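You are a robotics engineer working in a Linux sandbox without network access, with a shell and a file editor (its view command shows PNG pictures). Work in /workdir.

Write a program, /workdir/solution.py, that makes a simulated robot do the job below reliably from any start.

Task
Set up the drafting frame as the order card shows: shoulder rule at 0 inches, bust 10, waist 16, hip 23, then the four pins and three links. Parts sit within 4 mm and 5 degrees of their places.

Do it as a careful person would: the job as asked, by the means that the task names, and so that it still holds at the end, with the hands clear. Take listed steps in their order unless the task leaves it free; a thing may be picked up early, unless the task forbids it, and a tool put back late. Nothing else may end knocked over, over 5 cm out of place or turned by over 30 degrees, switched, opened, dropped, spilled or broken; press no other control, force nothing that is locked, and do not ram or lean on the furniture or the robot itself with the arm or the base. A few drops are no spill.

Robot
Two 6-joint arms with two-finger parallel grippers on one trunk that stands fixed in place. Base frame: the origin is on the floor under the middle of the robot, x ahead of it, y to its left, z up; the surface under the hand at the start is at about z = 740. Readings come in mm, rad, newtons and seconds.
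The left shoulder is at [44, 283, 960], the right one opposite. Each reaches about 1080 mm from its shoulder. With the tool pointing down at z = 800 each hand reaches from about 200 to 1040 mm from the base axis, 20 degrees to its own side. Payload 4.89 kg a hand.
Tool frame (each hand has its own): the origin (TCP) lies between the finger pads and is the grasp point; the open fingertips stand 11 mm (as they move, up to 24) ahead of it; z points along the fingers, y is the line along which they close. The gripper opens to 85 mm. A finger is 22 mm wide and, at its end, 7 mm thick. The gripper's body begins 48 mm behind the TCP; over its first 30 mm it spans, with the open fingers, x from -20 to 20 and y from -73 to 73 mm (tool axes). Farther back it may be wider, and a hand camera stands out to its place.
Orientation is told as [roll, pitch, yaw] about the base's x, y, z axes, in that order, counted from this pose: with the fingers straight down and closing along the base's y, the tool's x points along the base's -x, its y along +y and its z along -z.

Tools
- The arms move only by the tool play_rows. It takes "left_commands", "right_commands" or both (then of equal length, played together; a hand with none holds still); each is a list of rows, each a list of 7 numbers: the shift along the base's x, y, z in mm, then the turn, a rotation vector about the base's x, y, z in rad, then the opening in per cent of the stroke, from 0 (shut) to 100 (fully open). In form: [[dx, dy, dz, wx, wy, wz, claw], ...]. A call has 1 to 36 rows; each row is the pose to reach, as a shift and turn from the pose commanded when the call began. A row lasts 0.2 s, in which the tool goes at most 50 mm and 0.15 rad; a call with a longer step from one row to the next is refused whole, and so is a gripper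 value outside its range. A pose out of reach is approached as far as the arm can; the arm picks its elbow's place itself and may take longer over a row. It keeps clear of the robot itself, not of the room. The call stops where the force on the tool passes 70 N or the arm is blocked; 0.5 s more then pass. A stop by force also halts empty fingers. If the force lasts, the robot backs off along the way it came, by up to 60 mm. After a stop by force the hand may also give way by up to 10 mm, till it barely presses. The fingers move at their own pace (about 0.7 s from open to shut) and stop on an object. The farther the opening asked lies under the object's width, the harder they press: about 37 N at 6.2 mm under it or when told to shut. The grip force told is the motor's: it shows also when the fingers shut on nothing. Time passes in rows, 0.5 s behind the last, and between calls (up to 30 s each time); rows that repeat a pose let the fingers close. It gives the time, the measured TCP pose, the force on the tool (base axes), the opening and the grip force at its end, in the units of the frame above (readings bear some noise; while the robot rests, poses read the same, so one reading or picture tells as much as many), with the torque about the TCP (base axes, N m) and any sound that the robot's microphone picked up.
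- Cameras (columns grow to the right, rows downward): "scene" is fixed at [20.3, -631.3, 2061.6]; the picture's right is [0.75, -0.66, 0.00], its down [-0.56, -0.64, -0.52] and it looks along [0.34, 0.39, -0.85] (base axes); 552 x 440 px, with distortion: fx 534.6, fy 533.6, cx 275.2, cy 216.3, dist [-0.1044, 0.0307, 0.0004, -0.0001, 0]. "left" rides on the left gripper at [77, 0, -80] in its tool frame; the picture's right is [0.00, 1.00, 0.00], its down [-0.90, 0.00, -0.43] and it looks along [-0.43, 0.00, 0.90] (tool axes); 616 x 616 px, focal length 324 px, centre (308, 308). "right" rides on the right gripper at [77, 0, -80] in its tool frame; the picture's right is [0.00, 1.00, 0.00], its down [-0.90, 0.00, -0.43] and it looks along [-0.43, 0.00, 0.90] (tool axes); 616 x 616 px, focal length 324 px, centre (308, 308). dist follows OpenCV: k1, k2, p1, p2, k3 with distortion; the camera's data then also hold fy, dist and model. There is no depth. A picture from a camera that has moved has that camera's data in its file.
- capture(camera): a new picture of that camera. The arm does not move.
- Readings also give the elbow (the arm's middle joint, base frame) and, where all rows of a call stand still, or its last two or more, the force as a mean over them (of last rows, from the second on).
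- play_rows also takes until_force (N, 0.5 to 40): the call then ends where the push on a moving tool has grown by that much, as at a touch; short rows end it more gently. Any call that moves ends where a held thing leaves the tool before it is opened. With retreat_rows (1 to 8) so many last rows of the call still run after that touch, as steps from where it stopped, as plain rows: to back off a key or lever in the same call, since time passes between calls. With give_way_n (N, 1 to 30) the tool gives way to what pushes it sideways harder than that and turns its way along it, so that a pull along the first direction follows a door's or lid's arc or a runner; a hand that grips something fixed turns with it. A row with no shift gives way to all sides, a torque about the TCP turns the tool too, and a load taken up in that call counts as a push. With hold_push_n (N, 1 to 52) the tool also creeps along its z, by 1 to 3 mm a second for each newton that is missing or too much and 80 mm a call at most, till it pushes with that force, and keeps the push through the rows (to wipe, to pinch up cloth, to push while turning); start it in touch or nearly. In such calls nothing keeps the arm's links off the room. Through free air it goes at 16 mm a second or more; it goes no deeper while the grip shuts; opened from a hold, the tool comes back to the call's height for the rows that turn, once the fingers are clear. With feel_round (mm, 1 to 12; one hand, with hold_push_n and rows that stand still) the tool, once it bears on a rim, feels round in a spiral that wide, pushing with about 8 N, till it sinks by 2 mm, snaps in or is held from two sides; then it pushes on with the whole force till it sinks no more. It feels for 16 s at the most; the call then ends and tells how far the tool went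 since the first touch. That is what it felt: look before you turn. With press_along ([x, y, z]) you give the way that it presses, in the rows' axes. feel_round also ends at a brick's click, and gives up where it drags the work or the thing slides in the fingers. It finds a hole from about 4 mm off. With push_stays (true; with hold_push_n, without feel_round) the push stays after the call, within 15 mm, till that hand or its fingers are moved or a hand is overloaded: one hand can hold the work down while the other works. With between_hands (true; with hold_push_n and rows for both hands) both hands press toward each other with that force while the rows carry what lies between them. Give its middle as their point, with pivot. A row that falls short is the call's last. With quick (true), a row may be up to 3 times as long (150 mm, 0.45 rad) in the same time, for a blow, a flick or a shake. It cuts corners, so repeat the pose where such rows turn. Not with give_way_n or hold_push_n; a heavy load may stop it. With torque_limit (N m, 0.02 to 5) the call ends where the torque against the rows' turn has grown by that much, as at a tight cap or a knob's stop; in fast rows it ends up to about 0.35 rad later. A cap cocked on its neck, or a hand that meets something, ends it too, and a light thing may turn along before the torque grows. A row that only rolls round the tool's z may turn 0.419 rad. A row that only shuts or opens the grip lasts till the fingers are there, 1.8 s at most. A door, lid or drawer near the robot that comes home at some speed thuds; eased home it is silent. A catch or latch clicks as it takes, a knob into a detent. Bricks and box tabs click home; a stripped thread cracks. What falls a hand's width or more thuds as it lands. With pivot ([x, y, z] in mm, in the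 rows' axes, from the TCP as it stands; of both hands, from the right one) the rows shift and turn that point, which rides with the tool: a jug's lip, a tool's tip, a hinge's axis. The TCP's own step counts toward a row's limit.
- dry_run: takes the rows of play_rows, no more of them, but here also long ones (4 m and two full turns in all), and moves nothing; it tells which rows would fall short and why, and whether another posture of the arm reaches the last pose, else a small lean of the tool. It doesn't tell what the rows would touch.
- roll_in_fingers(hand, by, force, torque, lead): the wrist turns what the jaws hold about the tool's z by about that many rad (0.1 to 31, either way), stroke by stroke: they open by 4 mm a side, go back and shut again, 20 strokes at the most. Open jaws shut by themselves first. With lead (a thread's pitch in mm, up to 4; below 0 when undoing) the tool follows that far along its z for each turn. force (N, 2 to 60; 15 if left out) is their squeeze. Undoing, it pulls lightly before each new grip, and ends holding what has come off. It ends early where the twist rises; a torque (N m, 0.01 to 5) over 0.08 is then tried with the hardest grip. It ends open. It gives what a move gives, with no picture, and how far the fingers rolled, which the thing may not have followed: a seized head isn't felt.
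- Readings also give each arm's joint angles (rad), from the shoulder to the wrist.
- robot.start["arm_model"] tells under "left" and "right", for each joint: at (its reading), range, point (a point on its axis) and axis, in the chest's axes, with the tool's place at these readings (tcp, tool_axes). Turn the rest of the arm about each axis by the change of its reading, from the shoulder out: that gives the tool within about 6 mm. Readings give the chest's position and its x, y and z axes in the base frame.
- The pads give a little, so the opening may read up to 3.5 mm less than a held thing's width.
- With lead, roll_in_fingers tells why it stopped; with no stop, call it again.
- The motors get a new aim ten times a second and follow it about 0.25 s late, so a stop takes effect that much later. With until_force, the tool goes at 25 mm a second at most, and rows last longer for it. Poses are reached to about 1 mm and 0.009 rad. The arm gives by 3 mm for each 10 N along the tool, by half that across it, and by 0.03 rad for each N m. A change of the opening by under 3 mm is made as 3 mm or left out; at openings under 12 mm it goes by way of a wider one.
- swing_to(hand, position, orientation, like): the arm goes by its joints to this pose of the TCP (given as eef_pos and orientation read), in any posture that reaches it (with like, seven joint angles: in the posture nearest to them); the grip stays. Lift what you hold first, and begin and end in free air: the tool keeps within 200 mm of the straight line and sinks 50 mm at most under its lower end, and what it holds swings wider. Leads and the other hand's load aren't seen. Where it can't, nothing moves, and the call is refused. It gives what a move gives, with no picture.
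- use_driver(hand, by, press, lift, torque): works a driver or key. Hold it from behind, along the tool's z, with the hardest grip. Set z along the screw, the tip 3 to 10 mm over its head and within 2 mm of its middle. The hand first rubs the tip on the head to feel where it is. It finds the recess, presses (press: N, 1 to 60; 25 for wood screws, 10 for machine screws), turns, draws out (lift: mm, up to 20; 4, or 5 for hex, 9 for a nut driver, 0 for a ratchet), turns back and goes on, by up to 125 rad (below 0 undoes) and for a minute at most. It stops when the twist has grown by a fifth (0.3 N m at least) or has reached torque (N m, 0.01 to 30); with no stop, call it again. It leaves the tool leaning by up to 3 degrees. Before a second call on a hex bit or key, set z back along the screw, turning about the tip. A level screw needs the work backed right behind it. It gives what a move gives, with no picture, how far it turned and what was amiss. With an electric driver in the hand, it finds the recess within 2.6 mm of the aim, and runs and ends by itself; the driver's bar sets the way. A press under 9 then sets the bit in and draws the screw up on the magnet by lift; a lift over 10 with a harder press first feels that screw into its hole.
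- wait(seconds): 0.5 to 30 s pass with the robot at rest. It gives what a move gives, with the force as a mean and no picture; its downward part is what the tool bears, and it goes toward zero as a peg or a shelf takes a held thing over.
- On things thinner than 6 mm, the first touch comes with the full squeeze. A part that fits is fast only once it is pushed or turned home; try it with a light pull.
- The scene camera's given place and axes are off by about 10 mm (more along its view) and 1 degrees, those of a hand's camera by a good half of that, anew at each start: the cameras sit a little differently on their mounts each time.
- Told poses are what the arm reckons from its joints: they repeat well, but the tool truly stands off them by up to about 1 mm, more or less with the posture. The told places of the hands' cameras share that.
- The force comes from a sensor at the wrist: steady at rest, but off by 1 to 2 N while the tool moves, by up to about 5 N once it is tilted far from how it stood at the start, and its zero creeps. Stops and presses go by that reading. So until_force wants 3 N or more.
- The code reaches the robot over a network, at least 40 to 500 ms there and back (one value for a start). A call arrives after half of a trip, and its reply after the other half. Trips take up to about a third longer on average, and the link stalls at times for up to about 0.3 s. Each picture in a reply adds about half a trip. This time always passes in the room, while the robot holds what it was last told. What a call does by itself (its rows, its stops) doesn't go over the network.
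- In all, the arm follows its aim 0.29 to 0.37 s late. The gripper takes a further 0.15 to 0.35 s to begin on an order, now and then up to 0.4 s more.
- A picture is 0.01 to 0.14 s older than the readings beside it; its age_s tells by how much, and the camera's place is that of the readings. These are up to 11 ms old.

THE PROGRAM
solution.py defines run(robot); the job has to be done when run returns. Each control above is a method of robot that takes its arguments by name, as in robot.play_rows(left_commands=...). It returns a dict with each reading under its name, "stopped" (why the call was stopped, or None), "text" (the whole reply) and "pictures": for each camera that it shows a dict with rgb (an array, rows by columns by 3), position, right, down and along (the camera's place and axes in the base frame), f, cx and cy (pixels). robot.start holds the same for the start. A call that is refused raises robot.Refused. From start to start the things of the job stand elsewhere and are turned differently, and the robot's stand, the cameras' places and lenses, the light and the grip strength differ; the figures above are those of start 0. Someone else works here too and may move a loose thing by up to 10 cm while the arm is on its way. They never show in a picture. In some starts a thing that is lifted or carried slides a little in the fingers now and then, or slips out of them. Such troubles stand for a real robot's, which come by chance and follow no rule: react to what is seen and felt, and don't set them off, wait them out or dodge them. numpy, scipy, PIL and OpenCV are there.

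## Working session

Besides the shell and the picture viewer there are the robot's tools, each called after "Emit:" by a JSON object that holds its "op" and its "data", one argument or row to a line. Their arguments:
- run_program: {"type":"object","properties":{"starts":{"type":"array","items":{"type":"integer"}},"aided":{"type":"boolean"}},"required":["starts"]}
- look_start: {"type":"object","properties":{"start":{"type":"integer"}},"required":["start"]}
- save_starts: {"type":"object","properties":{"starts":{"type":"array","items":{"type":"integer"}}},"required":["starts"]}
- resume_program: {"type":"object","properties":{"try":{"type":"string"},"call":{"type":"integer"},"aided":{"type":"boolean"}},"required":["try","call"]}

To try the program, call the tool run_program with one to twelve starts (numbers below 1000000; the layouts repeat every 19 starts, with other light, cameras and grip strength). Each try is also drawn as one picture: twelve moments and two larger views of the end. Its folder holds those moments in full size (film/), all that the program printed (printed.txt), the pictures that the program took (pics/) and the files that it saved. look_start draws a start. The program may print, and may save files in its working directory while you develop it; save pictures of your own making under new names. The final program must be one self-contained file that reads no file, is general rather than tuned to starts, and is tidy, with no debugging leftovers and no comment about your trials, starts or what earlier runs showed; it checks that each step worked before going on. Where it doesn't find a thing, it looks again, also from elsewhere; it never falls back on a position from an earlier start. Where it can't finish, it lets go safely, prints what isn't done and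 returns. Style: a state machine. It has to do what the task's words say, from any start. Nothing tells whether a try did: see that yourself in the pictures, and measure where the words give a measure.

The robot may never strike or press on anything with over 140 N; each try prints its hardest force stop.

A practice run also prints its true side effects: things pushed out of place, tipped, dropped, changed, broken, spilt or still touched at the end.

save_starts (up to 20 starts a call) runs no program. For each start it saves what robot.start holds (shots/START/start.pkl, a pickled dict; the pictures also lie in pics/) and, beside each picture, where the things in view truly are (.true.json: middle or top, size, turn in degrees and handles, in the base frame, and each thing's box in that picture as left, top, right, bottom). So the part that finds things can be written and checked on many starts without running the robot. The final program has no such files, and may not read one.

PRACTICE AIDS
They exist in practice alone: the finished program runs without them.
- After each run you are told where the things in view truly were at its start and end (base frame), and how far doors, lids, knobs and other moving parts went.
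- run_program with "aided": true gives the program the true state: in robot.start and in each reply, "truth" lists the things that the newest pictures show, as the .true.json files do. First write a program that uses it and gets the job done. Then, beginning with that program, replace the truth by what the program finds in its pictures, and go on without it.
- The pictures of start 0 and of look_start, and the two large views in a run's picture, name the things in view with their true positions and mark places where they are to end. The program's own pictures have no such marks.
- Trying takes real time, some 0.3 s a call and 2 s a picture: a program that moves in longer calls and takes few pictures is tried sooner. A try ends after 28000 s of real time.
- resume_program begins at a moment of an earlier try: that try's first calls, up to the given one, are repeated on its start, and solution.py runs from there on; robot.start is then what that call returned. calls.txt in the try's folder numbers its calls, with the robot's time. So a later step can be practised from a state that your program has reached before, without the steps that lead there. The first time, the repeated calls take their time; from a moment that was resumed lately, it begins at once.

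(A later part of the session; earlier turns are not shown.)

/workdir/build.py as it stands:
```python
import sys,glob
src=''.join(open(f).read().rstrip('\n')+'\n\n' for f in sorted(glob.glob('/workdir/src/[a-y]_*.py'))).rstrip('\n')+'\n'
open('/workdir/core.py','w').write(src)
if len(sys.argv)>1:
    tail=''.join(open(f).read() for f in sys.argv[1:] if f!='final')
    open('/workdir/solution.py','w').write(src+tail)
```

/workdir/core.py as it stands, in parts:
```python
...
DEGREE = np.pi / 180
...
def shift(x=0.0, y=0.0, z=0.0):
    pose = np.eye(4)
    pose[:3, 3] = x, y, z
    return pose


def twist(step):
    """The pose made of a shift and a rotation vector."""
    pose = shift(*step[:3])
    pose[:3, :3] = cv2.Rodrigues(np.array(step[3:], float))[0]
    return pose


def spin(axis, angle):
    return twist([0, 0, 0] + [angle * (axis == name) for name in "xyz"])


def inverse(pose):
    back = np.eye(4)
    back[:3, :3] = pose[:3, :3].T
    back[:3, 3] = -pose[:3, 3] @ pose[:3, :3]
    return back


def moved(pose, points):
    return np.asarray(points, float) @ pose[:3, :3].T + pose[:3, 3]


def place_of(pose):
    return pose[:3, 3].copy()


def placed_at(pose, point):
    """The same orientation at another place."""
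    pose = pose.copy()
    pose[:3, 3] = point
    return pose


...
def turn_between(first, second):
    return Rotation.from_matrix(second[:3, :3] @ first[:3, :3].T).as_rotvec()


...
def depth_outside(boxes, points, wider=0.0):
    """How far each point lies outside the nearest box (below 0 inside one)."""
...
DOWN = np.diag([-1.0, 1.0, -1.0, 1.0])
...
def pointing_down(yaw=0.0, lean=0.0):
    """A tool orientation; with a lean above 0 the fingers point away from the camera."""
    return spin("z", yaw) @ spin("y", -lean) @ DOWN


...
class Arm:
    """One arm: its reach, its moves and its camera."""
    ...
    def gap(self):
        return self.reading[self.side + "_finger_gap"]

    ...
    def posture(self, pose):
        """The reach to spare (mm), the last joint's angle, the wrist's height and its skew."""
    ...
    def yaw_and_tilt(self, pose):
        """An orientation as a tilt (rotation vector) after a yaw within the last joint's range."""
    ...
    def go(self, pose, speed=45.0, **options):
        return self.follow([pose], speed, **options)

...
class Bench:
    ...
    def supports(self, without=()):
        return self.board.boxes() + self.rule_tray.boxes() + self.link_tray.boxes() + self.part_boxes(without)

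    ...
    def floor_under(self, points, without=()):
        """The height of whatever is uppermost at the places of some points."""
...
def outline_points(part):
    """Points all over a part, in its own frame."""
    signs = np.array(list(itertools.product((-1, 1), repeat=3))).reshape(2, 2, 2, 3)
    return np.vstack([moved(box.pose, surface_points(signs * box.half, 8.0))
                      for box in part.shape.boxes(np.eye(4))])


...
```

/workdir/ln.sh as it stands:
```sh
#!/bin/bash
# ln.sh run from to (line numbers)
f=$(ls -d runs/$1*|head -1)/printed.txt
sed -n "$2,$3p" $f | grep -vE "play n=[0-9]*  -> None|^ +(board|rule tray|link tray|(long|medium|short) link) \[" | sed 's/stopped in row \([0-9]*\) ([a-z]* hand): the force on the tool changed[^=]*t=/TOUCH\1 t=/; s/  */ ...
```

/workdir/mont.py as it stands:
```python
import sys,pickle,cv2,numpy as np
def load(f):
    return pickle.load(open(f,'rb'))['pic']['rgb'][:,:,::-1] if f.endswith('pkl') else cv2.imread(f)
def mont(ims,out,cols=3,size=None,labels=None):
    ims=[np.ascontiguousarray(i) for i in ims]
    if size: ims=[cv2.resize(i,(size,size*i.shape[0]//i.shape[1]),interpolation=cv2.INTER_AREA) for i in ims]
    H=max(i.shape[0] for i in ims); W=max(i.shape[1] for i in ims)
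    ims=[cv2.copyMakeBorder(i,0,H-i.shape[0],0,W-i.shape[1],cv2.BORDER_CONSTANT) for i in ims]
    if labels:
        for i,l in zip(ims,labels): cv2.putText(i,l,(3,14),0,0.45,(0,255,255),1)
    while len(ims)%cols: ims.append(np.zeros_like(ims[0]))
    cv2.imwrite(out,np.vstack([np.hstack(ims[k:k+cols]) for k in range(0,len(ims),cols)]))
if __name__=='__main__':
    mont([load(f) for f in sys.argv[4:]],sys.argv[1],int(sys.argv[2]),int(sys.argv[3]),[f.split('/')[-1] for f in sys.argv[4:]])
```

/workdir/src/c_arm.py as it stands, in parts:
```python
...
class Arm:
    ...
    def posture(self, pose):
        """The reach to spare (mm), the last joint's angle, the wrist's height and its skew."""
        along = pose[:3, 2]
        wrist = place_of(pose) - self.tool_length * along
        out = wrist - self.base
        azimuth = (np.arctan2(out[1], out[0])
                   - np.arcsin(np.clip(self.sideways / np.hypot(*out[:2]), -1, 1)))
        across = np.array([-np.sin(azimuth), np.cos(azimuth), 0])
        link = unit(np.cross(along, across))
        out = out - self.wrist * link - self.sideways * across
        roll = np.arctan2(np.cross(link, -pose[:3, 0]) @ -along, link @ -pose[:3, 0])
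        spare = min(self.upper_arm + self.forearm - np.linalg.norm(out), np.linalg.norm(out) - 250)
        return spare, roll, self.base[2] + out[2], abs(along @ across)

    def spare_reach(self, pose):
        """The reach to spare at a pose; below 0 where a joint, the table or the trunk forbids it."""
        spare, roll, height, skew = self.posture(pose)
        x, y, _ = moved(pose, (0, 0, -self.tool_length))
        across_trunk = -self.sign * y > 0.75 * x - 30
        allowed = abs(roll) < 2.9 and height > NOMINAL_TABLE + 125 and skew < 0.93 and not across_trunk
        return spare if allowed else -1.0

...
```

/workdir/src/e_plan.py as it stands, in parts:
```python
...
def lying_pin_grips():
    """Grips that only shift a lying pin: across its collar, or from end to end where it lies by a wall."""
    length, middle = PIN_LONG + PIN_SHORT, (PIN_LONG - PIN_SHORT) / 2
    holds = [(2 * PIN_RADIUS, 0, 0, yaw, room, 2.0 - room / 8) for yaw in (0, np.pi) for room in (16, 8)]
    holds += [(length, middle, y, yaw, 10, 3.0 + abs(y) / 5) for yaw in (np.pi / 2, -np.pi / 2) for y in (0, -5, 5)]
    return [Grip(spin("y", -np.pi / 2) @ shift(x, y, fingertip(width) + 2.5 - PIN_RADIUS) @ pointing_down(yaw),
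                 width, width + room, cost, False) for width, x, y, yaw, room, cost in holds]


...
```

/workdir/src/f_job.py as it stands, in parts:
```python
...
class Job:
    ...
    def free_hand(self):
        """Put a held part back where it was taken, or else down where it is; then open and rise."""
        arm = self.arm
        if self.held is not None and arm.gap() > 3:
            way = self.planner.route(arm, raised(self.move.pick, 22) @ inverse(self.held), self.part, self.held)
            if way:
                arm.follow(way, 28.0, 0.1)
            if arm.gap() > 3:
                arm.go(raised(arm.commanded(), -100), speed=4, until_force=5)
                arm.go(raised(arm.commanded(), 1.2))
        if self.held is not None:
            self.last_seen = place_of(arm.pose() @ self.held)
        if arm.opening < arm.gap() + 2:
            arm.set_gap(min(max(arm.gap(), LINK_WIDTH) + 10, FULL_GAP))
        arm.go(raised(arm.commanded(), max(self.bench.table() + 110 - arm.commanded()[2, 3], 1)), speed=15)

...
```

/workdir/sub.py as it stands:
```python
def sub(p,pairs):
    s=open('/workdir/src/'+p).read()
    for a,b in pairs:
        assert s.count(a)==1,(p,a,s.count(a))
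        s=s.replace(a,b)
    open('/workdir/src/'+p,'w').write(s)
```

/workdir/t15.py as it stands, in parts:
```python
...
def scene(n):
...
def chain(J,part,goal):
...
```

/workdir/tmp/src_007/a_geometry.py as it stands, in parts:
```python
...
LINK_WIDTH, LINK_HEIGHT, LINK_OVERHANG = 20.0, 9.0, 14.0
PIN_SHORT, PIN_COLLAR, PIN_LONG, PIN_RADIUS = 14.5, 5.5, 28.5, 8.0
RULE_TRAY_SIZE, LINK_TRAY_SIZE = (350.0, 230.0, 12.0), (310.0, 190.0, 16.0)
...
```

View /workdir/tmp/m.png

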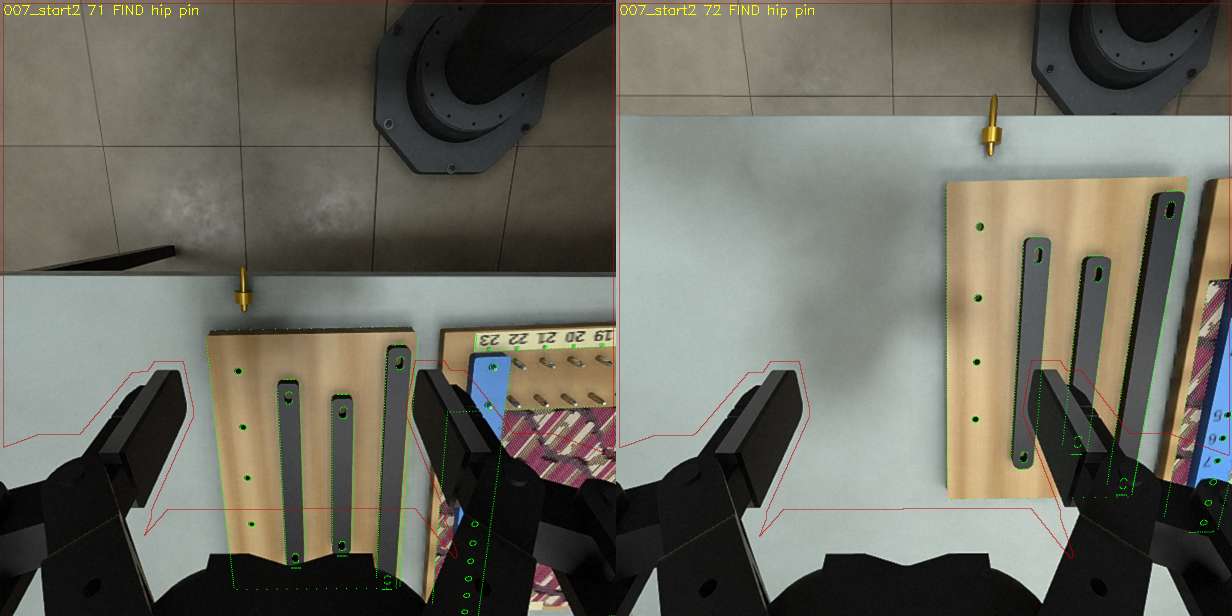

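```bash
cd /workdir && cat > t16.py <<'EOF'
from t15 import *
for n in (0,2):
    J=scene(n); a=J.arms['right']
    print(a.base,a.sideways,a.upper_arm,a.forearm,a.wrist,a.tool_length)
    m=J.robot.start['arm_model']['right']; print(np.array(m['range']), J.robot.start['chest position'])
    for p in ((417,-461,762),(188,-68,800),(300,-300,762)):
        print(p,a.posture(placed_at(DOWN,p)))
EOF
python3 t16.py 2>&1 | grep -v Warn; grep -n "hip pin" runs/007_start2/printed.txt | head; ./ln.sh 007_start2 355 420 | head -70
```

```text
[  59.9 -420.1  959.9] 134.05148000000003 425.01495103388925 391.9652150013884 100.08075 242.10003518648404
[[-2.97  2.97]
 [-1.66  1.95]
 [ 0.    0.  ]
 [ 0.03  2.86]
 [-1.15  4.76]
 [-2.97  2.97]
 [-3.05  3.05]] [-0.1, -0.1, 959.9]
(417, -461, 762) (np.float64(-12.431044176861889), np.float64(0.4962242730298989), np.float64(1004.1000351864841), np.float64(0.0))
(188, -68, 800) (np.float64(12.973820882541247), np.float64(-0.8559791635660987), np.float64(1042.100035186484), np.float64(0.0))
(300, -300, 762) (np.float64(-110.30501984070284), np.float64(0.05901191133576056), np.float64(1004.1000351864841), np.float64(0.0))
[  60.  -420.   959.9] 133.97713000000002 424.9636648046228 392.0051784487115 99.97746000000001 242.00003521126322
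[[-2.97  2.97]
 [-1.66  1.95]
 [ 0.    0.  ]
 [ 0.03  2.86]
 [-1.15  4.76]
 [-2.97  2.97]
 [-3.05  3.05]] [-0.0, 0.0, 959.9]
(417, -461, 762) (np.float64(-12.411917652749565), np.float64(0.4964078077979377), np.float64(1004.0000352112633), np.float64(0.0))
(188, -68, 800) (np.float64(12.937385603579116), np.float64(-0.8562202579665239), np.float64(1042.0000352112631), np.float64(0.0))
(300, -300, 762) (np.float64(-110.34489742208902), np.float64(0.05914685436217787), np.float64(1004.0000352112633), np.float64(0.0))
373:PLAN hip pin t=298
375:APPROACH hip pin t=298
377:hip pin: fell short
378:RECOVER hip pin t=302
379:FIND hip pin t=304
390:PLAN hip pin t=314
392:APPROACH hip pin t=310
393:hip pin: no free way
394:RECOVER hip pin t=310
395:FIND hip pin t=320
 [view 68 left]
 held [-0.6 0.1 -0.6] r[-0.4 -0.3 -0.2] | world [698.5 -51.9 783.7] r[-0.1 -0.1 -27.3] | collar:21/0.76 inner:42/0.90 shaft:30/0.97 tip:16/1.00 1/0.91 T [699, -52, 791] turn -107.0 tilt 0
 site [-0.2 0.3 -0.9] r[0 0 0] hole:38/1.00 side:42/0.93
 misfit [0.36 0.14] [0.3 0 0.1] r[-0.1 -0.1 0.2]
LOWER waist pin t=291
 play n=8 {'until_force': 6} -> None t=294 tcp [698.8 -52.2 789.4] err [0.3 0 2.2] [-1 -1 4] F [-1.8 -0.1 4.2] gap 16.1
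 [view 69 left]
 held [-0.9 0.1 -0.8] r[-0.4 -0.1 -0.2] | world [698 -51.6 768.6] r[-0.1 0.1 -27.3] | collar:21/0.29 inner:42/0.95 shaft:30/0.97 tip:16/0.94 1/0.79 T [699, -52, 777] turn -107.0 tilt 0
 misfit [0.24 0.03] [-0.2 0 0 ] r[-0.1 0.1 0.2]
RELEASE waist pin t=294
VERIFY waist pin t=298
 [view 70 left]
 site [-0.2 0.1 -1 ] r[0 0 0] hole:50/1.00 side:78/0.95
 refit pin [698 -51.9 768.4] r[0 0.3 -27.5] collar:29/0.93 inner:34/1.00 shaft:12/1.00 tip:5/1.00 T [699, -52, 776] turn -107.0 tilt 0
 misfit [0.04 -0.17] [0 0 -0.2] r[0 0.3 0 ]
 refit waist rule [623.3 -55.3 758.1] r[0 0.2 2.6] hole:51/1.00 side:78/0.96 T [624, -55, 759] turn -87.0 tilt 0
 skew waist 0.5
CHOOSE t=298
PLAN hip pin t=298
 plan 0.8s pin cost 11.9 left grip [19.3 0 13.5] r[180 -60 180] gap 32 pick [418.2 -461.8 747.9] r[0 -90 -1.7] place [706.4 -229.5 769.5] r[0 0 62.5] entry 9.0
APPROACH hip pin t=298
 play n=14 -> fell short t=302 tcp [432.6 -394.2 851.3] err [52 66.5 42.6] [45 85 -55] F [-1 -0.6 -0.7] gap 32.0
hip pin: fell short
RECOVER hip pin t=302
FIND hip pin t=304
 [view 71 right]
 [view 72 right]
 update 0.3s
 pin [416 -461.3 748.2] r[0.2 90 177.8] [-1 0.04 0 ] T [410, -461, 748] turn -91.0 tilt 90
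PLAN hip pin t=314
 plan 0.7s pin cost 13.3 left grip [19.3 0 13.5] r[180 -60 180] gap 32 pick [416 -461.3 748.2] r[0 -90 -2.4] place [705.5 -229.4 769.8] r[0 0 62.4] entry 9.0
APPROACH hip pin t=310
hip pin: no free way
RECOVER hip pin t=310
FIND hip pin t=320
 [view 73 right]
 [view 74 right]
 update 0.3s
 pin [417.1 -461.4 748.6] r[0.7 90 178.6] [-1 0.04 0 ] T [410, -461, 748] turn -91.0 tilt 90
PLAN hip pin t=324
 plan 0.7s pin cost 14.8 left grip [19.3 0 13.5] r[180 -60 180] gap 32 pick [417.1 -461.4 748.6] r[0 -90 -2] place [705.5 -229.4 769.8] r[0 0 62.4] entry 9.0
APPROACH hip pin t=320
hip pin: no free way
RECOVER hip pin t=320
FIND hip pin t=330
 [view 75 right]
 [view 76 right]
 update 0.3s
```

```bash
cd /workdir && cat > m8.py <<'EOF'

import pickle
def run(robot):
    rng=np.random.default_rng(1); res=[]
    arm=Arm(robot,'right')
    arm.go(placed_at(DOWN,(560,-300,900)))
    while len(res)<700:
        near=len(res)%2
        p=(rng.uniform(230,560),rng.uniform(-750,-100),rng.uniform(760,860)) if near else (rng.uniform(330,800),rng.uniform(0,600),rng.uniform(760,860))
        tool=placed_at(pointing_down(rng.uniform(-3.1,3.1),rng.choice([0,0,-30,-30,26,-15,-60])*DEGREE),p)
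        s,roll,h,sk=arm.posture(tool)
        if not np.isfinite(s) or abs(roll)>2.9 or h<865 or sk>.93 or (near and s>60) or s<(-150 if near else 0): continue
        (y0,t0),(y1,t1)=arm.yaw_and_tilt(arm.aim),arm.yaw_and_tilt(tool)
        rows=[]
        for share in (.25,.5,.75,1):
            q=placed_at(twist([0,0,0,*(share*t1)])@pointing_down(y0+share*(y1-y0)),place_of(arm.aim)*(1-share)+share*np.array(p))
            rows.append([*(place_of(q)-place_of(arm.aim)),*turn_between(arm.aim,q),100])
        if abs(y1-y0)>2.9: continue
        try: r=robot.dry_run(right_commands=np.array(rows).tolist()); t=r['text']
        except robot.Refused as e: t='REFUSED '+str(e)
        res.append((near,tool,(s,roll,h,sk),t))
    pickle.dump(res,open('probe.pkl','wb'))
EOF
python3 build.py m8.py
```

```text
(no output)
```

Emit:
{"op": "run_program", "data": {
  "starts": [2],
  "aided": true
}}

```text
start 2: the program ran to its end; ended at 54 s after 701 calls; force stops 0; side effects: none; picture: runs/008_start2/film.png
truly, at the start (base frame, mm): drafting board middle [611.0, 59.0, 754.0], turned -87.0 degrees; white shoulder rule middle [618.0, 502.0, 757.0], turned -90.0 degrees; width pin middle [410.0, -461.0, 748.0], turned -91.0 degrees; yellow bust rule middle [618.0, 626.0, 757.0], turned -90.0 degrees; width pin middle [554.0, -510.0, 761.0], turned -4.0 degrees; green waist rule middle [618.0, 440.0, 757.0], turned -90.0 degrees; width pin middle [624.0, -511.0, 761.0], turned -105.0 degrees; blue hip rule middle [618.0, 564.0, 757.0], turned -90.0 degrees; width pin middle [666.0, -465.0, 768.0], turned 91.0 degrees; long link middle [603.0, -320.0, 760.0], turned 1.0 degrees; short link middle [604.0, -370.0, 760.0], turned 1.0 degrees;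 medium link middle [605.0, -420.0, 760.0], turned 1.0 degrees; link board middle [605.0, -398.0, 748.0], turned -89.0 degrees
truly, at the end (base frame, mm): drafting board middle [611.0, 59.0, 754.0], turned -87.0 degrees; white shoulder rule middle [618.0, 502.0, 757.0], turned -90.0 degrees; width pin middle [410.0, -461.0, 748.0], turned -91.0 degrees; yellow bust rule middle [618.0, 626.0, 757.0], turned -90.0 degrees; width pin middle [554.0, -510.0, 761.0], turned -4.0 degrees; green waist rule middle [618.0, 440.0, 757.0], turned -90.0 degrees; width pin middle [624.0, -511.0, 761.0], turned -105.0 degrees; blue hip rule middle [618.0, 564.0, 757.0], turned -90.0 degrees; width pin middle [666.0, -465.0, 768.0], turned 91.0 degrees; long link middle [603.0, -320.0, 760.0], turned 1.0 degrees; short link middle [604.0, -370.0, 760.0], turned 1.0 degrees; medium link middle [605.0, -420.0, 760.0], turned 1.0 degrees; link board middle [605.0, -398.0, 748.0], turned -89.0 degrees
```

```bash
cd /workdir && cat > t17.py <<'EOF'
from off import *
import collections,re
res=pickle.load(open('runs/008_start2/probe.pkl','rb'))
for t,c in collections.Counter(re.sub(r'[-\d.]+','#',r[3])[:330] for r in res).most_common(8): print(c,t)
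EOF
python3 t17.py
```

```text
559 every row is in reach
41 right hand would fall short: row # (row #: the arm would meet the other arm; short by # mm and # rad; no clear posture reaches the last pose from here; it does with the tool turned by [#, #, #] rad about the base axes)
38 right hand would fall short: row # (row #: the arm would meet the robot's body; short by # mm and # rad; no clear posture reaches the last pose from here; it does with the tool turned by [#, #, #] rad about the base axes)
24 right hand would fall short: row #, # (row #: the arm would meet the other arm; short by # mm and # rad; no clear posture reaches the last pose from here; it does with the tool turned by [#, #, #] rad about the base axes)
10 right hand would fall short: row # (row #: the arm would meet the other arm; short by # mm and # rad; another posture of the arm reaches the last pose)
10 right hand would fall short: row #, # (row #: the arm would meet the other arm; short by # mm and # rad; another posture of the arm reaches the last pose)
9 right hand would fall short: row # (row #: the arm would meet the robot's body; short by # mm and # rad; another posture of the arm reaches the last pose)
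8 right hand would fall short: row #, # (row #: the arm would meet the robot's body; short by # mm and # rad; no clear posture reaches the last pose from here; it does with the tool turned by [#, #, #] rad about the base axes)
```

```bash
cd /workdir && cat > t17.py <<'EOF'
from off import *
res=pickle.load(open('runs/008_start2/probe.pkl','rb'))
im=np.full((750,1500,3),255,np.uint8)
for near,tool,(s,roll,h,sk),t in res:
    col=(0,160,0) if 'every' in t else (200,200,0) if 'other arm' in t else (0,0,255)
    w=moved(tool,(0,0,-242))
    cv2.circle(im,(int(420+w[1]*.45),int(700-w[0]*.6)),3,col,-1)
    if near: cv2.circle(im,(int(850+(s+150)*3),int(700-(h-865)*2.5)),3,col,-1)
cv2.line(im,(int(420+(.75*200-30)*.45),int(700-200*.6)),(int(420+(.75*900-30)*.45),int(700-900*.6)),(0,0,0))
for s in range(-150,61,50): cv2.putText(im,str(s),(850+(s+150)*3,730),0,.5,(0,0,0))
for x in range(0,1001,200): cv2.putText(im,str(x),(5,int(700-x*.6)),0,.5,(0,0,0))
for y in range(-800,801,200): cv2.putText(im,str(y),(int(410+y*.45),730),0,.5,(0,0,0))
cv2.imwrite('tmp/m.png',im)
for near,tool,p,t in res:
    if near and 'every' not in t: print(np.round(tool[:3,3]),np.round(tool[:3,2],2),np.round(p,1),t[28:110])
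EOF
python3 t17.py
```

```text
[ 325. -241.  785.] [ 0.76  0.42 -0.5 ] [-117.5   -2.   867.2    0.8]  row 3, 4 (row 3: the arm would meet the robot's body; short by 55.0 mm and 0.593 
[ 260. -614.  859.] [-0.08 -0.49 -0.87] [-129.2    2.4 1031.4    0.4]  row 4 (row 4: the arm would meet the robot's body; short by 41.0 mm and 0.14 rad;
[ 237. -643.  791.] [ 0.43  0.09 -0.9 ] [-112.4    2.1 1029.9    0.4]  row 3, 4 (row 3: the arm would meet the robot's body; short by 63.0 mm and 0.052 
[ 276. -474.  813.] [ 0.  0. -1.] [-127.     0.5 1055.5    0. ]  row 4 (row 4: the arm would meet the robot's body; short by 39.0 mm and 0.052 rad
[ 302. -360.  813.] [ 0.  0. -1.] [-104.2   -0.  1055.     0. ]  row 4 (row 4: the arm would meet the robot's body; short by 7.0 mm and 0.017 rad;
[ 399. -510.  773.] [ 0.42 -0.12 -0.9 ] [-137.7    0.5  952.5    0.2]  row 4 (row 4: the arm would meet the robot's body; short by 46.0 mm and 0.087 rad
[ 312. -403.  846.] [ 0.44  0.23 -0.87] [-134.    -1.2 1071.9    0.5]  row 3, 4 (row 3: the arm would meet the robot's body; short by 9.0 mm and 0.087 r
[ 319. -597.  858.] [ 0.19 -0.39 -0.9 ] [-131.9   -0.1 1031.5    0.1]  row 4 (row 4: the arm would meet the robot's body; short by 47.0 mm and 0.157 rad
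[ 372. -416.  855.] [ 0.83  0.26 -0.5 ] [-136.7   -0.5 1053.5    0.6]  row 3, 4 (row 3: the arm would meet the robot's body; short by 38.0 mm and 0.506 
[ 232. -588.  791.] [ 0.  0. -1.] [-125.9   -0.6 1033.4    0. ]  row 4 (row 4: the arm would meet the robot's body; short by 80.0 mm and 0.349 rad
[ 375. -237.  775.] [ 0.23  0.45 -0.87] [-113.2   -1.8  971.8    0.5]  row 4 (row 4: the arm would meet the robot's body; short by 10.0 mm and 0.087 rad
[ 258. -456.  855.] [ 0.81  0.32 -0.5 ] [-134.4    0.2 1060.8    0.3]  row 2, 3, 4 (row 2: the arm would meet the robot's body; short by 7.0 mm and 0.07
[ 257. -450.  826.] [-0.05 -0.25 -0.97] [-139.1    1.9 1050.3    0.2]  row 4 (row 4: the arm would meet the robot's body; short by 42.0 mm and 0.175 rad
[ 395. -447.  820.] [ 0.66  0.56 -0.5 ] [-122.7   -0.8 1003.4    0.8]  row 3, 4 (row 3: the arm would meet the robot's body; short by 6.0 mm and 0.07 ra
[ 254. -281.  771.] [ 0.  0. -1.] [-138.7   -1.2 1013.1    0. ]  row 4 (row 4: the arm would meet the robot's body; short by 40.0 mm and 0.157 rad
[ 426. -388.  837.] [ 0.44  0.   -0.9 ] [-105.6    0.4 1013.7    0.2]  row 4 (row 4: the arm would meet the robot's body; short by 4.0 mm and 0.017 rad;
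[ 293. -275.  837.] [ 0.42 -0.27 -0.87] [-122.4    2.2 1018.     0.4]  row 4 (row 4: the arm would meet the robot's body; short by 23.0 mm and 0.227 rad
[ 295. -531.  848.] [ 0.04 -0.44 -0.9 ] [-136.2   -0.8 1033.9    0.3]  row 4 (row 4: the arm would meet the robot's body; short by 38.0 mm and 0.157 rad
[ 295. -556.  776.] [ 0.04 -0.26 -0.97] [-148.5    2.7  986.6    0.1]  row 4 (row 4: the arm would meet the robot's body; short by 59.0 mm and 0.262 rad
[ 257. -347.  824.] [ 0.  0. -1.] [-126.9    0.6 1066.     0. ]  row 4 (row 4: the arm would meet the robot's body; short by 35.0 mm and 0.035 rad
[ 243. -249.  795.] [ 0.  0. -1.] [-114.3   -1.6 1037.3    0. ]  row 4 (row 4: the arm would meet the robot's body; short by 21.0 mm and 0.087 rad
[ 233. -343.  836.] [-0.17  0.47 -0.87] [ -93.3   -0.3 1092.5    0.2]  row 4 (row 4: the arm would meet the robot's body; short by 34.0 mm and 0.122 rad
[ 255. -431.  854.] [ 0.  0. -1.] [-107.4   -1.3 1095.9    0. ]  row 4 (row 4: the arm would meet the robot's body; short by 22.0 mm and 0.14 rad;
[ 248. -397.  798.] [ 0.38  0.32 -0.87] [-117.8   -0.3 1055.6    0.2]  row 3, 4 (row 3: the arm would meet the robot's body; short by 48.0 mm and 0.349 
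[ 329. -437.  774.] [ 0.  0. -1.] [-104.4    1.1 1015.6    0. ]  row 4 (row 4: the arm would meet the robot's body; short by 3.0 mm and 0.0 rad; n
[ 272. -253.  855.] [ 0.47 -0.18 -0.87] [-131.8    2.3 1029.8    0.4]  row 4 (row 4: the arm would meet the robot's body; short by 42.0 mm and 0.419 rad
[ 323. -170.  856.] [ 0.14  0.86 -0.5 ] [-133.5   -1.1 1018.     0.8]  row 4 (row 4: the arm would meet the robot's body; short by 30.0 mm and 0.209 rad
[ 273. -592.  763.] [ 0.  0. -1.] [-104.5   -0.1 1005.3    0. ]  row 4 (row 4: the arm would meet the robot's body; short by 8.0 mm and 0.017 rad;
[ 270. -272.  786.] [-0.03  0.26 -0.97] [-136.3   -1.2 1028.9    0.2]  row 4 (row 4: the arm would meet the robot's body; short by 36.0 mm and 0.175 rad
[ 313. -539.  798.] [ 0.01 -0.5  -0.87] [-132.6    2.2  977.1    0.4]  row 4 (row 4: the arm would meet the robot's body; short by 35.0 mm and 0.157 rad
[ 234. -382.  840.] [ 0.44 -0.03 -0.9 ] [-121.4    0.8 1028.3    0.3]  row 3, 4 (row 3: the arm would meet the robot's body; short by 45.0 mm and 0.052 
[ 285. -216.  770.] [-0.13  0.48 -0.87] [-103.6   -1.1 1003.9    0.4]  row 4 (row 4: the arm would meet the robot's body; short by 4.0 mm and 0.017 rad;
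[ 400. -462.  817.] [ 0.31 -0.31 -0.9 ] [-107.3   -0.3  993.3    0.2]  row 4 (row 4: the arm would meet the robot's body; short by 9.0 mm and 0.035 rad;
[ 253. -243.  821.] [-0.    0.26 -0.97] [-122.7   -1.4 1058.2    0.3]  row 4 (row 4: the arm would meet the robot's body; short by 28.0 mm and 0.14 rad;
[ 258. -348.  812.] [ 0.  0. -1.] [-137.6   -0.5 1053.5    0. ]  row 4 (row 4: the arm would meet the robot's body; short by 42.0 mm and 0.122 rad
[ 268. -541.  791.] [ 0.  0. -1.] [-126.2    0.6 1032.7    0. ]  row 4 (row 4: the arm would meet the robot's body; short by 51.0 mm and 0.07 rad;
[ 318. -531.  856.] [ 0.29 -0.82 -0.5 ] [-147.3    2.5  906.7    0.7]  row 4 (row 4: the arm would meet the robot's body; short by 74.0 mm and 0.489 rad
[ 254. -144.  816.] [-0.04  0.5  -0.87] [-115.2   -1.6 1024.1    0.5]  row 4 (row 4: the arm would meet the robot's body; short by 17.0 mm and 0.07 rad;
[ 263. -613.  824.] [-0.09 -0.49 -0.87] [-143.2    2.4  996.6    0.4]  row 4 (row 4: the arm would meet the robot's body; short by 56.0 mm and 0.192 rad
[ 231. -132.  851.] [ 0.29  0.33 -0.9 ] [-131.2    0.3 1027.3    0.2]  row 4 (row 4: the arm would meet the robot's body; short by 57.0 mm and 0.157 rad
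[ 279. -122.  838.] [ 0.14  0.48 -0.87] [-110.2   -2.2 1020.     0.4]  row 4 (row 4: the arm would meet the robot's body; short by 11.0 mm and 0.052 rad
[ 322. -241.  765.] [ 0.12  0.86 -0.5 ] [-128.8   -0.6  955.     0.7]  row 4 (row 4: the arm would meet the robot's body; short by 38.0 mm and 0.279 rad
[ 264. -412.  813.] [ 0.45  0.22 -0.87] [-109.    -0.6 1063.3    0.3]  row 3, 4 (row 3: the arm would meet the robot's body; short by 45.0 mm and 0.384 
[ 311. -435.  798.] [ 0.  0. -1.] [-111.4    2.6 1040.4    0. ]  row 4 (row 4: the arm would meet the robot's body; short by 14.0 mm and 0.087 rad
[ 290. -410.  805.] [ 0.  0. -1.] [-127.1   -2.  1047.     0. ]  row 4 (row 4: the arm would meet the robot's body; short by 30.0 mm and 0.244 rad
[ 422. -344.  810.] [ 0.4   0.3  -0.87] [-112.3   -2.   998.     0.5]  row 4 (row 4: the arm would meet the robot's body; short by 6.0 mm and 0.087 rad;
[ 318. -326.  812.] [ 0.04  0.26 -0.97] [-104.2   -1.3 1053.1    0.2]  row 4 (row 4: the arm would meet the robot's body; short by 6.0 mm and 0.035 rad;
[ 371. -544.  809.] [ 0.17 -0.4  -0.9 ] [-104.3   -0.5  988.3    0.2]  row 4 (row 4: the arm would meet the robot's body; short by 9.0 mm and 0.035 rad;
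[ 242. -412.  792.] [ 0.07  0.49 -0.87] [-143.5   -0.3 1048.7    0.2]  row 4 (row 4: the arm would meet the robot's body; short by 76.0 mm and 0.384 rad
[ 259. -448.  857.] [ 0.07  0.5  -0.87] [ -64.9   -0.4 1113.1    0.2]  row 4 (row 4: the arm would meet the robot's body; short by 21.0 mm and 0.105 rad
[ 243. -445.  832.] [ 0.  0. -1.] [-132.4    1.1 1074.2    0. ]  row 4 (row 4: the arm would meet the robot's body; short by 55.0 mm and 0.017 rad
```

View /workdir/tmp/m.png

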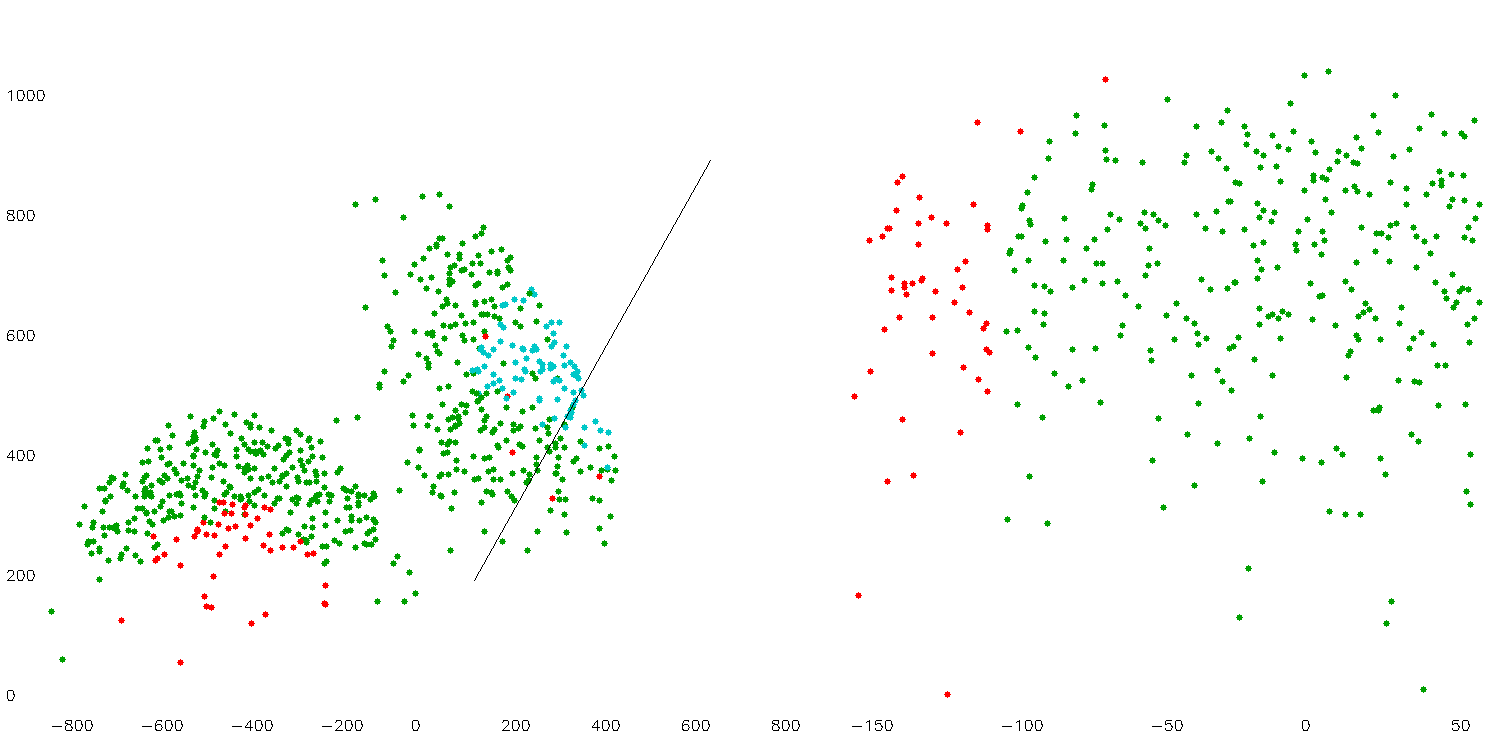

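```bash
cd /workdir && python3 - <<'EOF'
from sub import sub
sub('c_arm.py',[
('''        spare = min(self.upper_arm + self.forearm - np.linalg.norm(out), np.linalg.norm(out) - 250)
''','''        spare = min(self.upper_arm + self.forearm - np.linalg.norm(out), np.cross(out, across)[2] - 160)
'''),
("the table or the trunk forbids it","the table or the other arm forbids it"),
('''        across_trunk = -self.sign * y > 0.75 * x - 30
''','''        crossing = -self.sign * y > 0.75 * x - 30
'''),
("not across_trunk","not crossing"),
])
EOF
python3 build.py; cat > t18.py <<'EOF'
from t15 import *
J=scene(2); a=J.arms['right']
res=pickle.load(open('runs/008_start2/probe.pkl','rb'))
print('allowed but fails', [(np.round(t[:3,3]),round(a.spare_reach(t))) for near,t,p,x in res if 'body' in x and a.spare_reach(t)>0], 'ok share', np.mean([a.spare_reach(t)>6 for near,t,p,x in res if near and 'every' in x]))
rng=np.random.default_rng(int(sys.argv[1]))
for k in range(30):
    n=int(rng.integers(19)); J=scene(n); B=J.bench
    for s in J.steps[:4]: s.part.pose=s.site().pose; s.part.placed=True
    pin=B.pins[0]; pin.pose=None
    while True:
        p=moved(B.board.pose,(rng.uniform(-200,200),rng.uniform(-680,330),0)); z=B.floor_under(p[None])[0]
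        pose=shift(p[0],p[1],z+8)@spin('z',rng.uniform(0,6.3))@spin('y',np.pi/2)
        if depth_outside(B.supports(),moved(pose,outline_points(pin))).min()>-.01 and z<775: break
    pin.pose=pose; s=J.steps[4+int(rng.integers(4))]
    print(n,np.round(moved(inverse(B.board.pose),place_of(pose))),s.name,chain(J,pin,s.site()),flush=True)
EOF
export OMP_NUM_THREADS=1; python3 t15.py 2 10; (python3 t18.py 1 > tmp/a.txt 2>&1 &  python3 t18.py 2 > tmp/b.txt 2>&1; wait); cat tmp/a.txt tmp/b.txt
```

```text
2 4 shr:l0.2(0s) bur:l0.6(0s) war:l0.5(0s) hir:l0.9(0s) shp:r3.4(0s) bup:r0.8(0s) wap:r0.4(0s) hip:r16.6(w16,5s)>r10.2(w16,3s)>r0.1(0s) lol:l1.7(0s) mel:r0.5(0s) shl:r0.5(0s)
10 4 shr:l0.2(0s) bur:l0.6(0s) war:l0.5(0s) hir:l1.4(0s) shp:r3.6(0s) bup:r1.1(0s) wap:r11.3(w16,2s)>r0.2(0s) hip:r10.5(w16,2s)>r0.3(0s) lol:r2.9(0s) mel:r0.5(0s) shl:r0.5(0s)
allowed but fails [(array([589.,  92., 817.]), 209), (array([661.,  54., 804.]), 168), (array([771.,  15., 842.]), 132)] ok share 0.822742474916388
8 [ 180. -534.   -6.] waist pin r17.0(w16,4s)>l10.4(w16,2s)>r0.1(0s)
4 [-31. 156.   8.] bust pin l10.3(w16,3s)>r0.1(0s)
12 [-68. 116.   8.] waist pin l11.5(w16,3s)>r0.2(0s)
2 [-146. -273.   23.] bust pin l10.6(w16,4s)>l0.2(0s)
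9 [ 100. -397.   19.] bust pin r11.6(w16,2s)>l1.2(0s)
2 [ -89. -518.   10.] hip pin r18.0(w16,4s)>l10.5(w16,3s)>r0.2(0s)
8 [ 45. 246.   8.] waist pin l13.2(w16,3s)>r0.2(0s)
13 [ -16. -617.   -6.] waist pin r12.8(w16,1s)>r0.2(0s)
14 [   4. -164.    8.] hip pin r10.5(w16,3s)>r0.1(0s)
1 [-123.  130.   23.] shoulder pin l10.7(w16,3s)>l0.1(0s)
9 [142. 190.   8.] shoulder pin l17.3(w16,4s)>l10.5(w16,2s)>l0.1(0s)
5 [ -90. -673.   -6.] bust pin r11.9(w16,2s)>r1.2(0s)
4 [ 134. -395.   -6.] waist pin r11.6(w16,2s)>r0.2(0s)
13 [122. 293.  18.] waist pin l17.0(w16,3s)>r10.5(w16,2s)>r0.2(0s)
0 [ 158. -253.    8.] bust pin NONE
16 [ 69. 248.   8.] shoulder pin l11.3(w16,2s)>l0.1(0s)
8 [-115.  160.   23.] hip pin l11.3(w16,3s)>r0.4(0s)
14 [ 90. -20.   8.] hip pin l10.4(w16,3s)>r0.2(0s)
16 [ 53. 138.   8.] hip pin l10.9(w16,2s)>r0.4(0s)
18 [-121.  326.    8.] waist pin l10.9(w16,2s)>r0.2(0s)
2 [-171. -420.   10.] bust pin r11.1(w16,2s)>l0.2(0s)
3 [  66. -220.    8.] waist pin r10.2(w16,2s)>r0.1(0s)
8 [ -86. -363.   19.] hip pin r10.4(w16,2s)>r0.1(0s)
17 [189. 102.  -6.] waist pin NONE
13 [ 39. 247.   8.] hip pin r10.7(w16,2s)>r0.2(0s)
6 [-169. -187.    8.] waist pin r21.5(w43,4s)>r10.3(w16,2s)>r0.1(0s)
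5 [  2. 113.   8.] shoulder pin l10.4(w16,4s)>l0.1(0s)
17 [ -39. -382.   19.] hip pin r11.0(w16,2s)>r0.1(0s)
15 [  93. -490.   19.] shoulder pin r10.9(w16,3s)>l0.4(0s)
17 [ 136. -286.   18.] shoulder pin r17.1(w16,4s)>l10.5(w16,2s)>l0.1(0s)
allowed but fails [(array([589.,  92., 817.]), 209), (array([661.,  54., 804.]), 168), (array([771.,  15., 842.]), 132)] ok share 0.822742474916388
15 [-81. 142.   8.] bust pin l11.0(w16,1s)>l0.1(0s)
6 [  91. -490.   10.] waist pin r19.7(w43,4s)>r10.3(w16,2s)>r0.1(0s)
10 [  63. -112.   18.] bust pin l10.6(w16,3s)>l0.1(0s)
14 [-125. -331.    8.] bust pin l19.6(w43,4s)>r10.4(w16,3s)>l0.2(0s)
13 [ 72. 178.   8.] hip pin r10.6(w16,2s)>r0.2(0s)
8 [-25. 221.   8.] bust pin r10.3(w16,3s)>r0.1(0s)
1 [   9. -462.   19.] hip pin r10.9(w16,2s)>r0.1(0s)
9 [  81. -219.    8.] shoulder pin r17.1(w16,4s)>l10.7(w16,3s)>l0.1(0s)
6 [-46. 303.  18.] hip pin r10.7(w16,3s)>r0.2(0s)
2 [ -37. -482.   19.] hip pin r10.7(w16,3s)>r0.1(0s)
9 [  42. -566.   -6.] shoulder pin r12.9(w16,2s)>l0.3(0s)
16 [  48. -171.    8.] hip pin r17.1(w16,4s)>l10.8(w16,3s)>r0.4(0s)
15 [ 30. -57.   8.] hip pin r10.4(w16,3s)>r0.2(0s)
10 [-109.   16.   23.] hip pin r10.4(w16,3s)>r0.2(0s)
1 [-82. 256.   8.] shoulder pin NONE
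1 [ -81. -670.   -6.] shoulder pin r11.8(w16,3s)>l0.4(0s)
9 [-177.  312.    8.] shoulder pin l10.3(w16,1s)>l0.1(0s)
4 [   9. -673.   -6.] bust pin r11.1(w16,2s)>r0.6(0s)
18 [ -24. -375.   19.] shoulder pin r10.9(w16,3s)>l0.3(0s)
0 [164. 291.  18.] bust pin l16.8(w16,4s)>r10.4(w16,3s)>r0.1(0s)
12 [25. 98.  8.] shoulder pin l11.0(w16,3s)>l0.1(0s)
15 [-17.  -5.   8.] shoulder pin r11.0(w16,2s)>l0.3(0s)
17 [ 118. -627.   -6.] hip pin r17.3(w16,4s)>r10.6(w16,2s)>r0.1(0s)
15 [ -46. -229.    8.] waist pin r10.6(w16,2s)>r0.1(0s)
16 [ 19. 120.   8.] hip pin l10.8(w16,3s)>r0.4(0s)
15 [ 42. 297.  18.] hip pin l17.0(w16,4s)>r10.7(w16,3s)>r0.2(0s)
7 [24. 41. 18.] hip pin l10.8(w16,3s)>r0.2(0s)
9 [ -84. -573.   -6.] waist pin r19.9(w43,3s)>r10.4(w16,2s)>r0.1(0s)
0 [  68. -473.   19.] hip pin r10.5(w16,3s)>r0.1(0s)
3 [ 127. -561.   -6.] bust pin NONE
```

```bash
cd /workdir && python3 - <<'EOF'
from sub import sub
sub('e_plan.py',[
('''    """Grips that only shift a lying pin: across its collar, or from end to end where it lies by a wall."""
    length, middle = PIN_LONG + PIN_SHORT, (PIN_LONG - PIN_SHORT) / 2
    holds = [(2 * PIN_RADIUS, 0, 0, yaw, room, 2.0 - room / 8) for yaw in (0, np.pi) for room in (16, 8)]
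''','''    """Grips that only shift a lying pin: across its collar or a shaft, or from end to end by a wall."""
    length, middle = PIN_LONG + PIN_SHORT, (PIN_LONG - PIN_SHORT) / 2
    across = ((2 * PIN_RADIUS, 0, 16, 0.0), (2 * PIN_RADIUS, -7, 8, 1.5), (2 * PIN_RADIUS, 7, 8, 1.5),
              (PIN_SHAFT, 20, 10, 2.5), (PIN_SHAFT, 29, 10, 3.5), (PIN_SHAFT, -19, 10, 4.5))
    holds = [(width, x, 0, yaw, room, cost) for width, x, room, cost in across for yaw in (0, np.pi)]
'''),
])
sub('a_geometry.py',[
("PIN_SHORT, PIN_COLLAR, PIN_LONG, PIN_RADIUS = 14.5, 5.5, 28.5, 8.0","PIN_SHORT, PIN_COLLAR, PIN_LONG, PIN_RADIUS, PIN_SHAFT = 14.5, 5.5, 28.5, 8.0, 6.0")])
s=open('/workdir/src/f_job.py').read(); s=s.replace("arm.gap() > 3","arm.gap() > 1.5"); open('/workdir/src/f_job.py','w').write(s)
EOF
python3 build.py dev.py; export OMP_NUM_THREADS=1; (python3 t18.py 1 > tmp/a.txt 2>&1 &  python3 t18.py 2 > tmp/b.txt 2>&1; wait); cat tmp/a.txt tmp/b.txt | grep -E "NONE|w6|w43"
```

```text
0 [ 158. -253.    8.] bust pin r21.0(w6,6s)>r10.3(w16,4s)>l0.2(0s)
17 [189. 102.  -6.] waist pin NONE
6 [-169. -187.    8.] waist pin r21.5(w43,5s)>r10.3(w16,2s)>r0.1(0s)
6 [  91. -490.   10.] waist pin r19.7(w43,5s)>r10.3(w16,2s)>r0.1(0s)
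14 [-125. -331.    8.] bust pin l19.6(w43,6s)>r10.4(w16,4s)>l0.2(0s)
1 [-82. 256.   8.] shoulder pin l19.1(w6,6s)>l10.2(w16,4s)>l0.1(0s)
9 [ -84. -573.   -6.] waist pin r19.9(w43,4s)>r10.4(w16,2s)>r0.1(0s)
3 [ 127. -561.   -6.] bust pin r20.6(w6,5s)>l10.5(w16,3s)>l0.1(0s)
```

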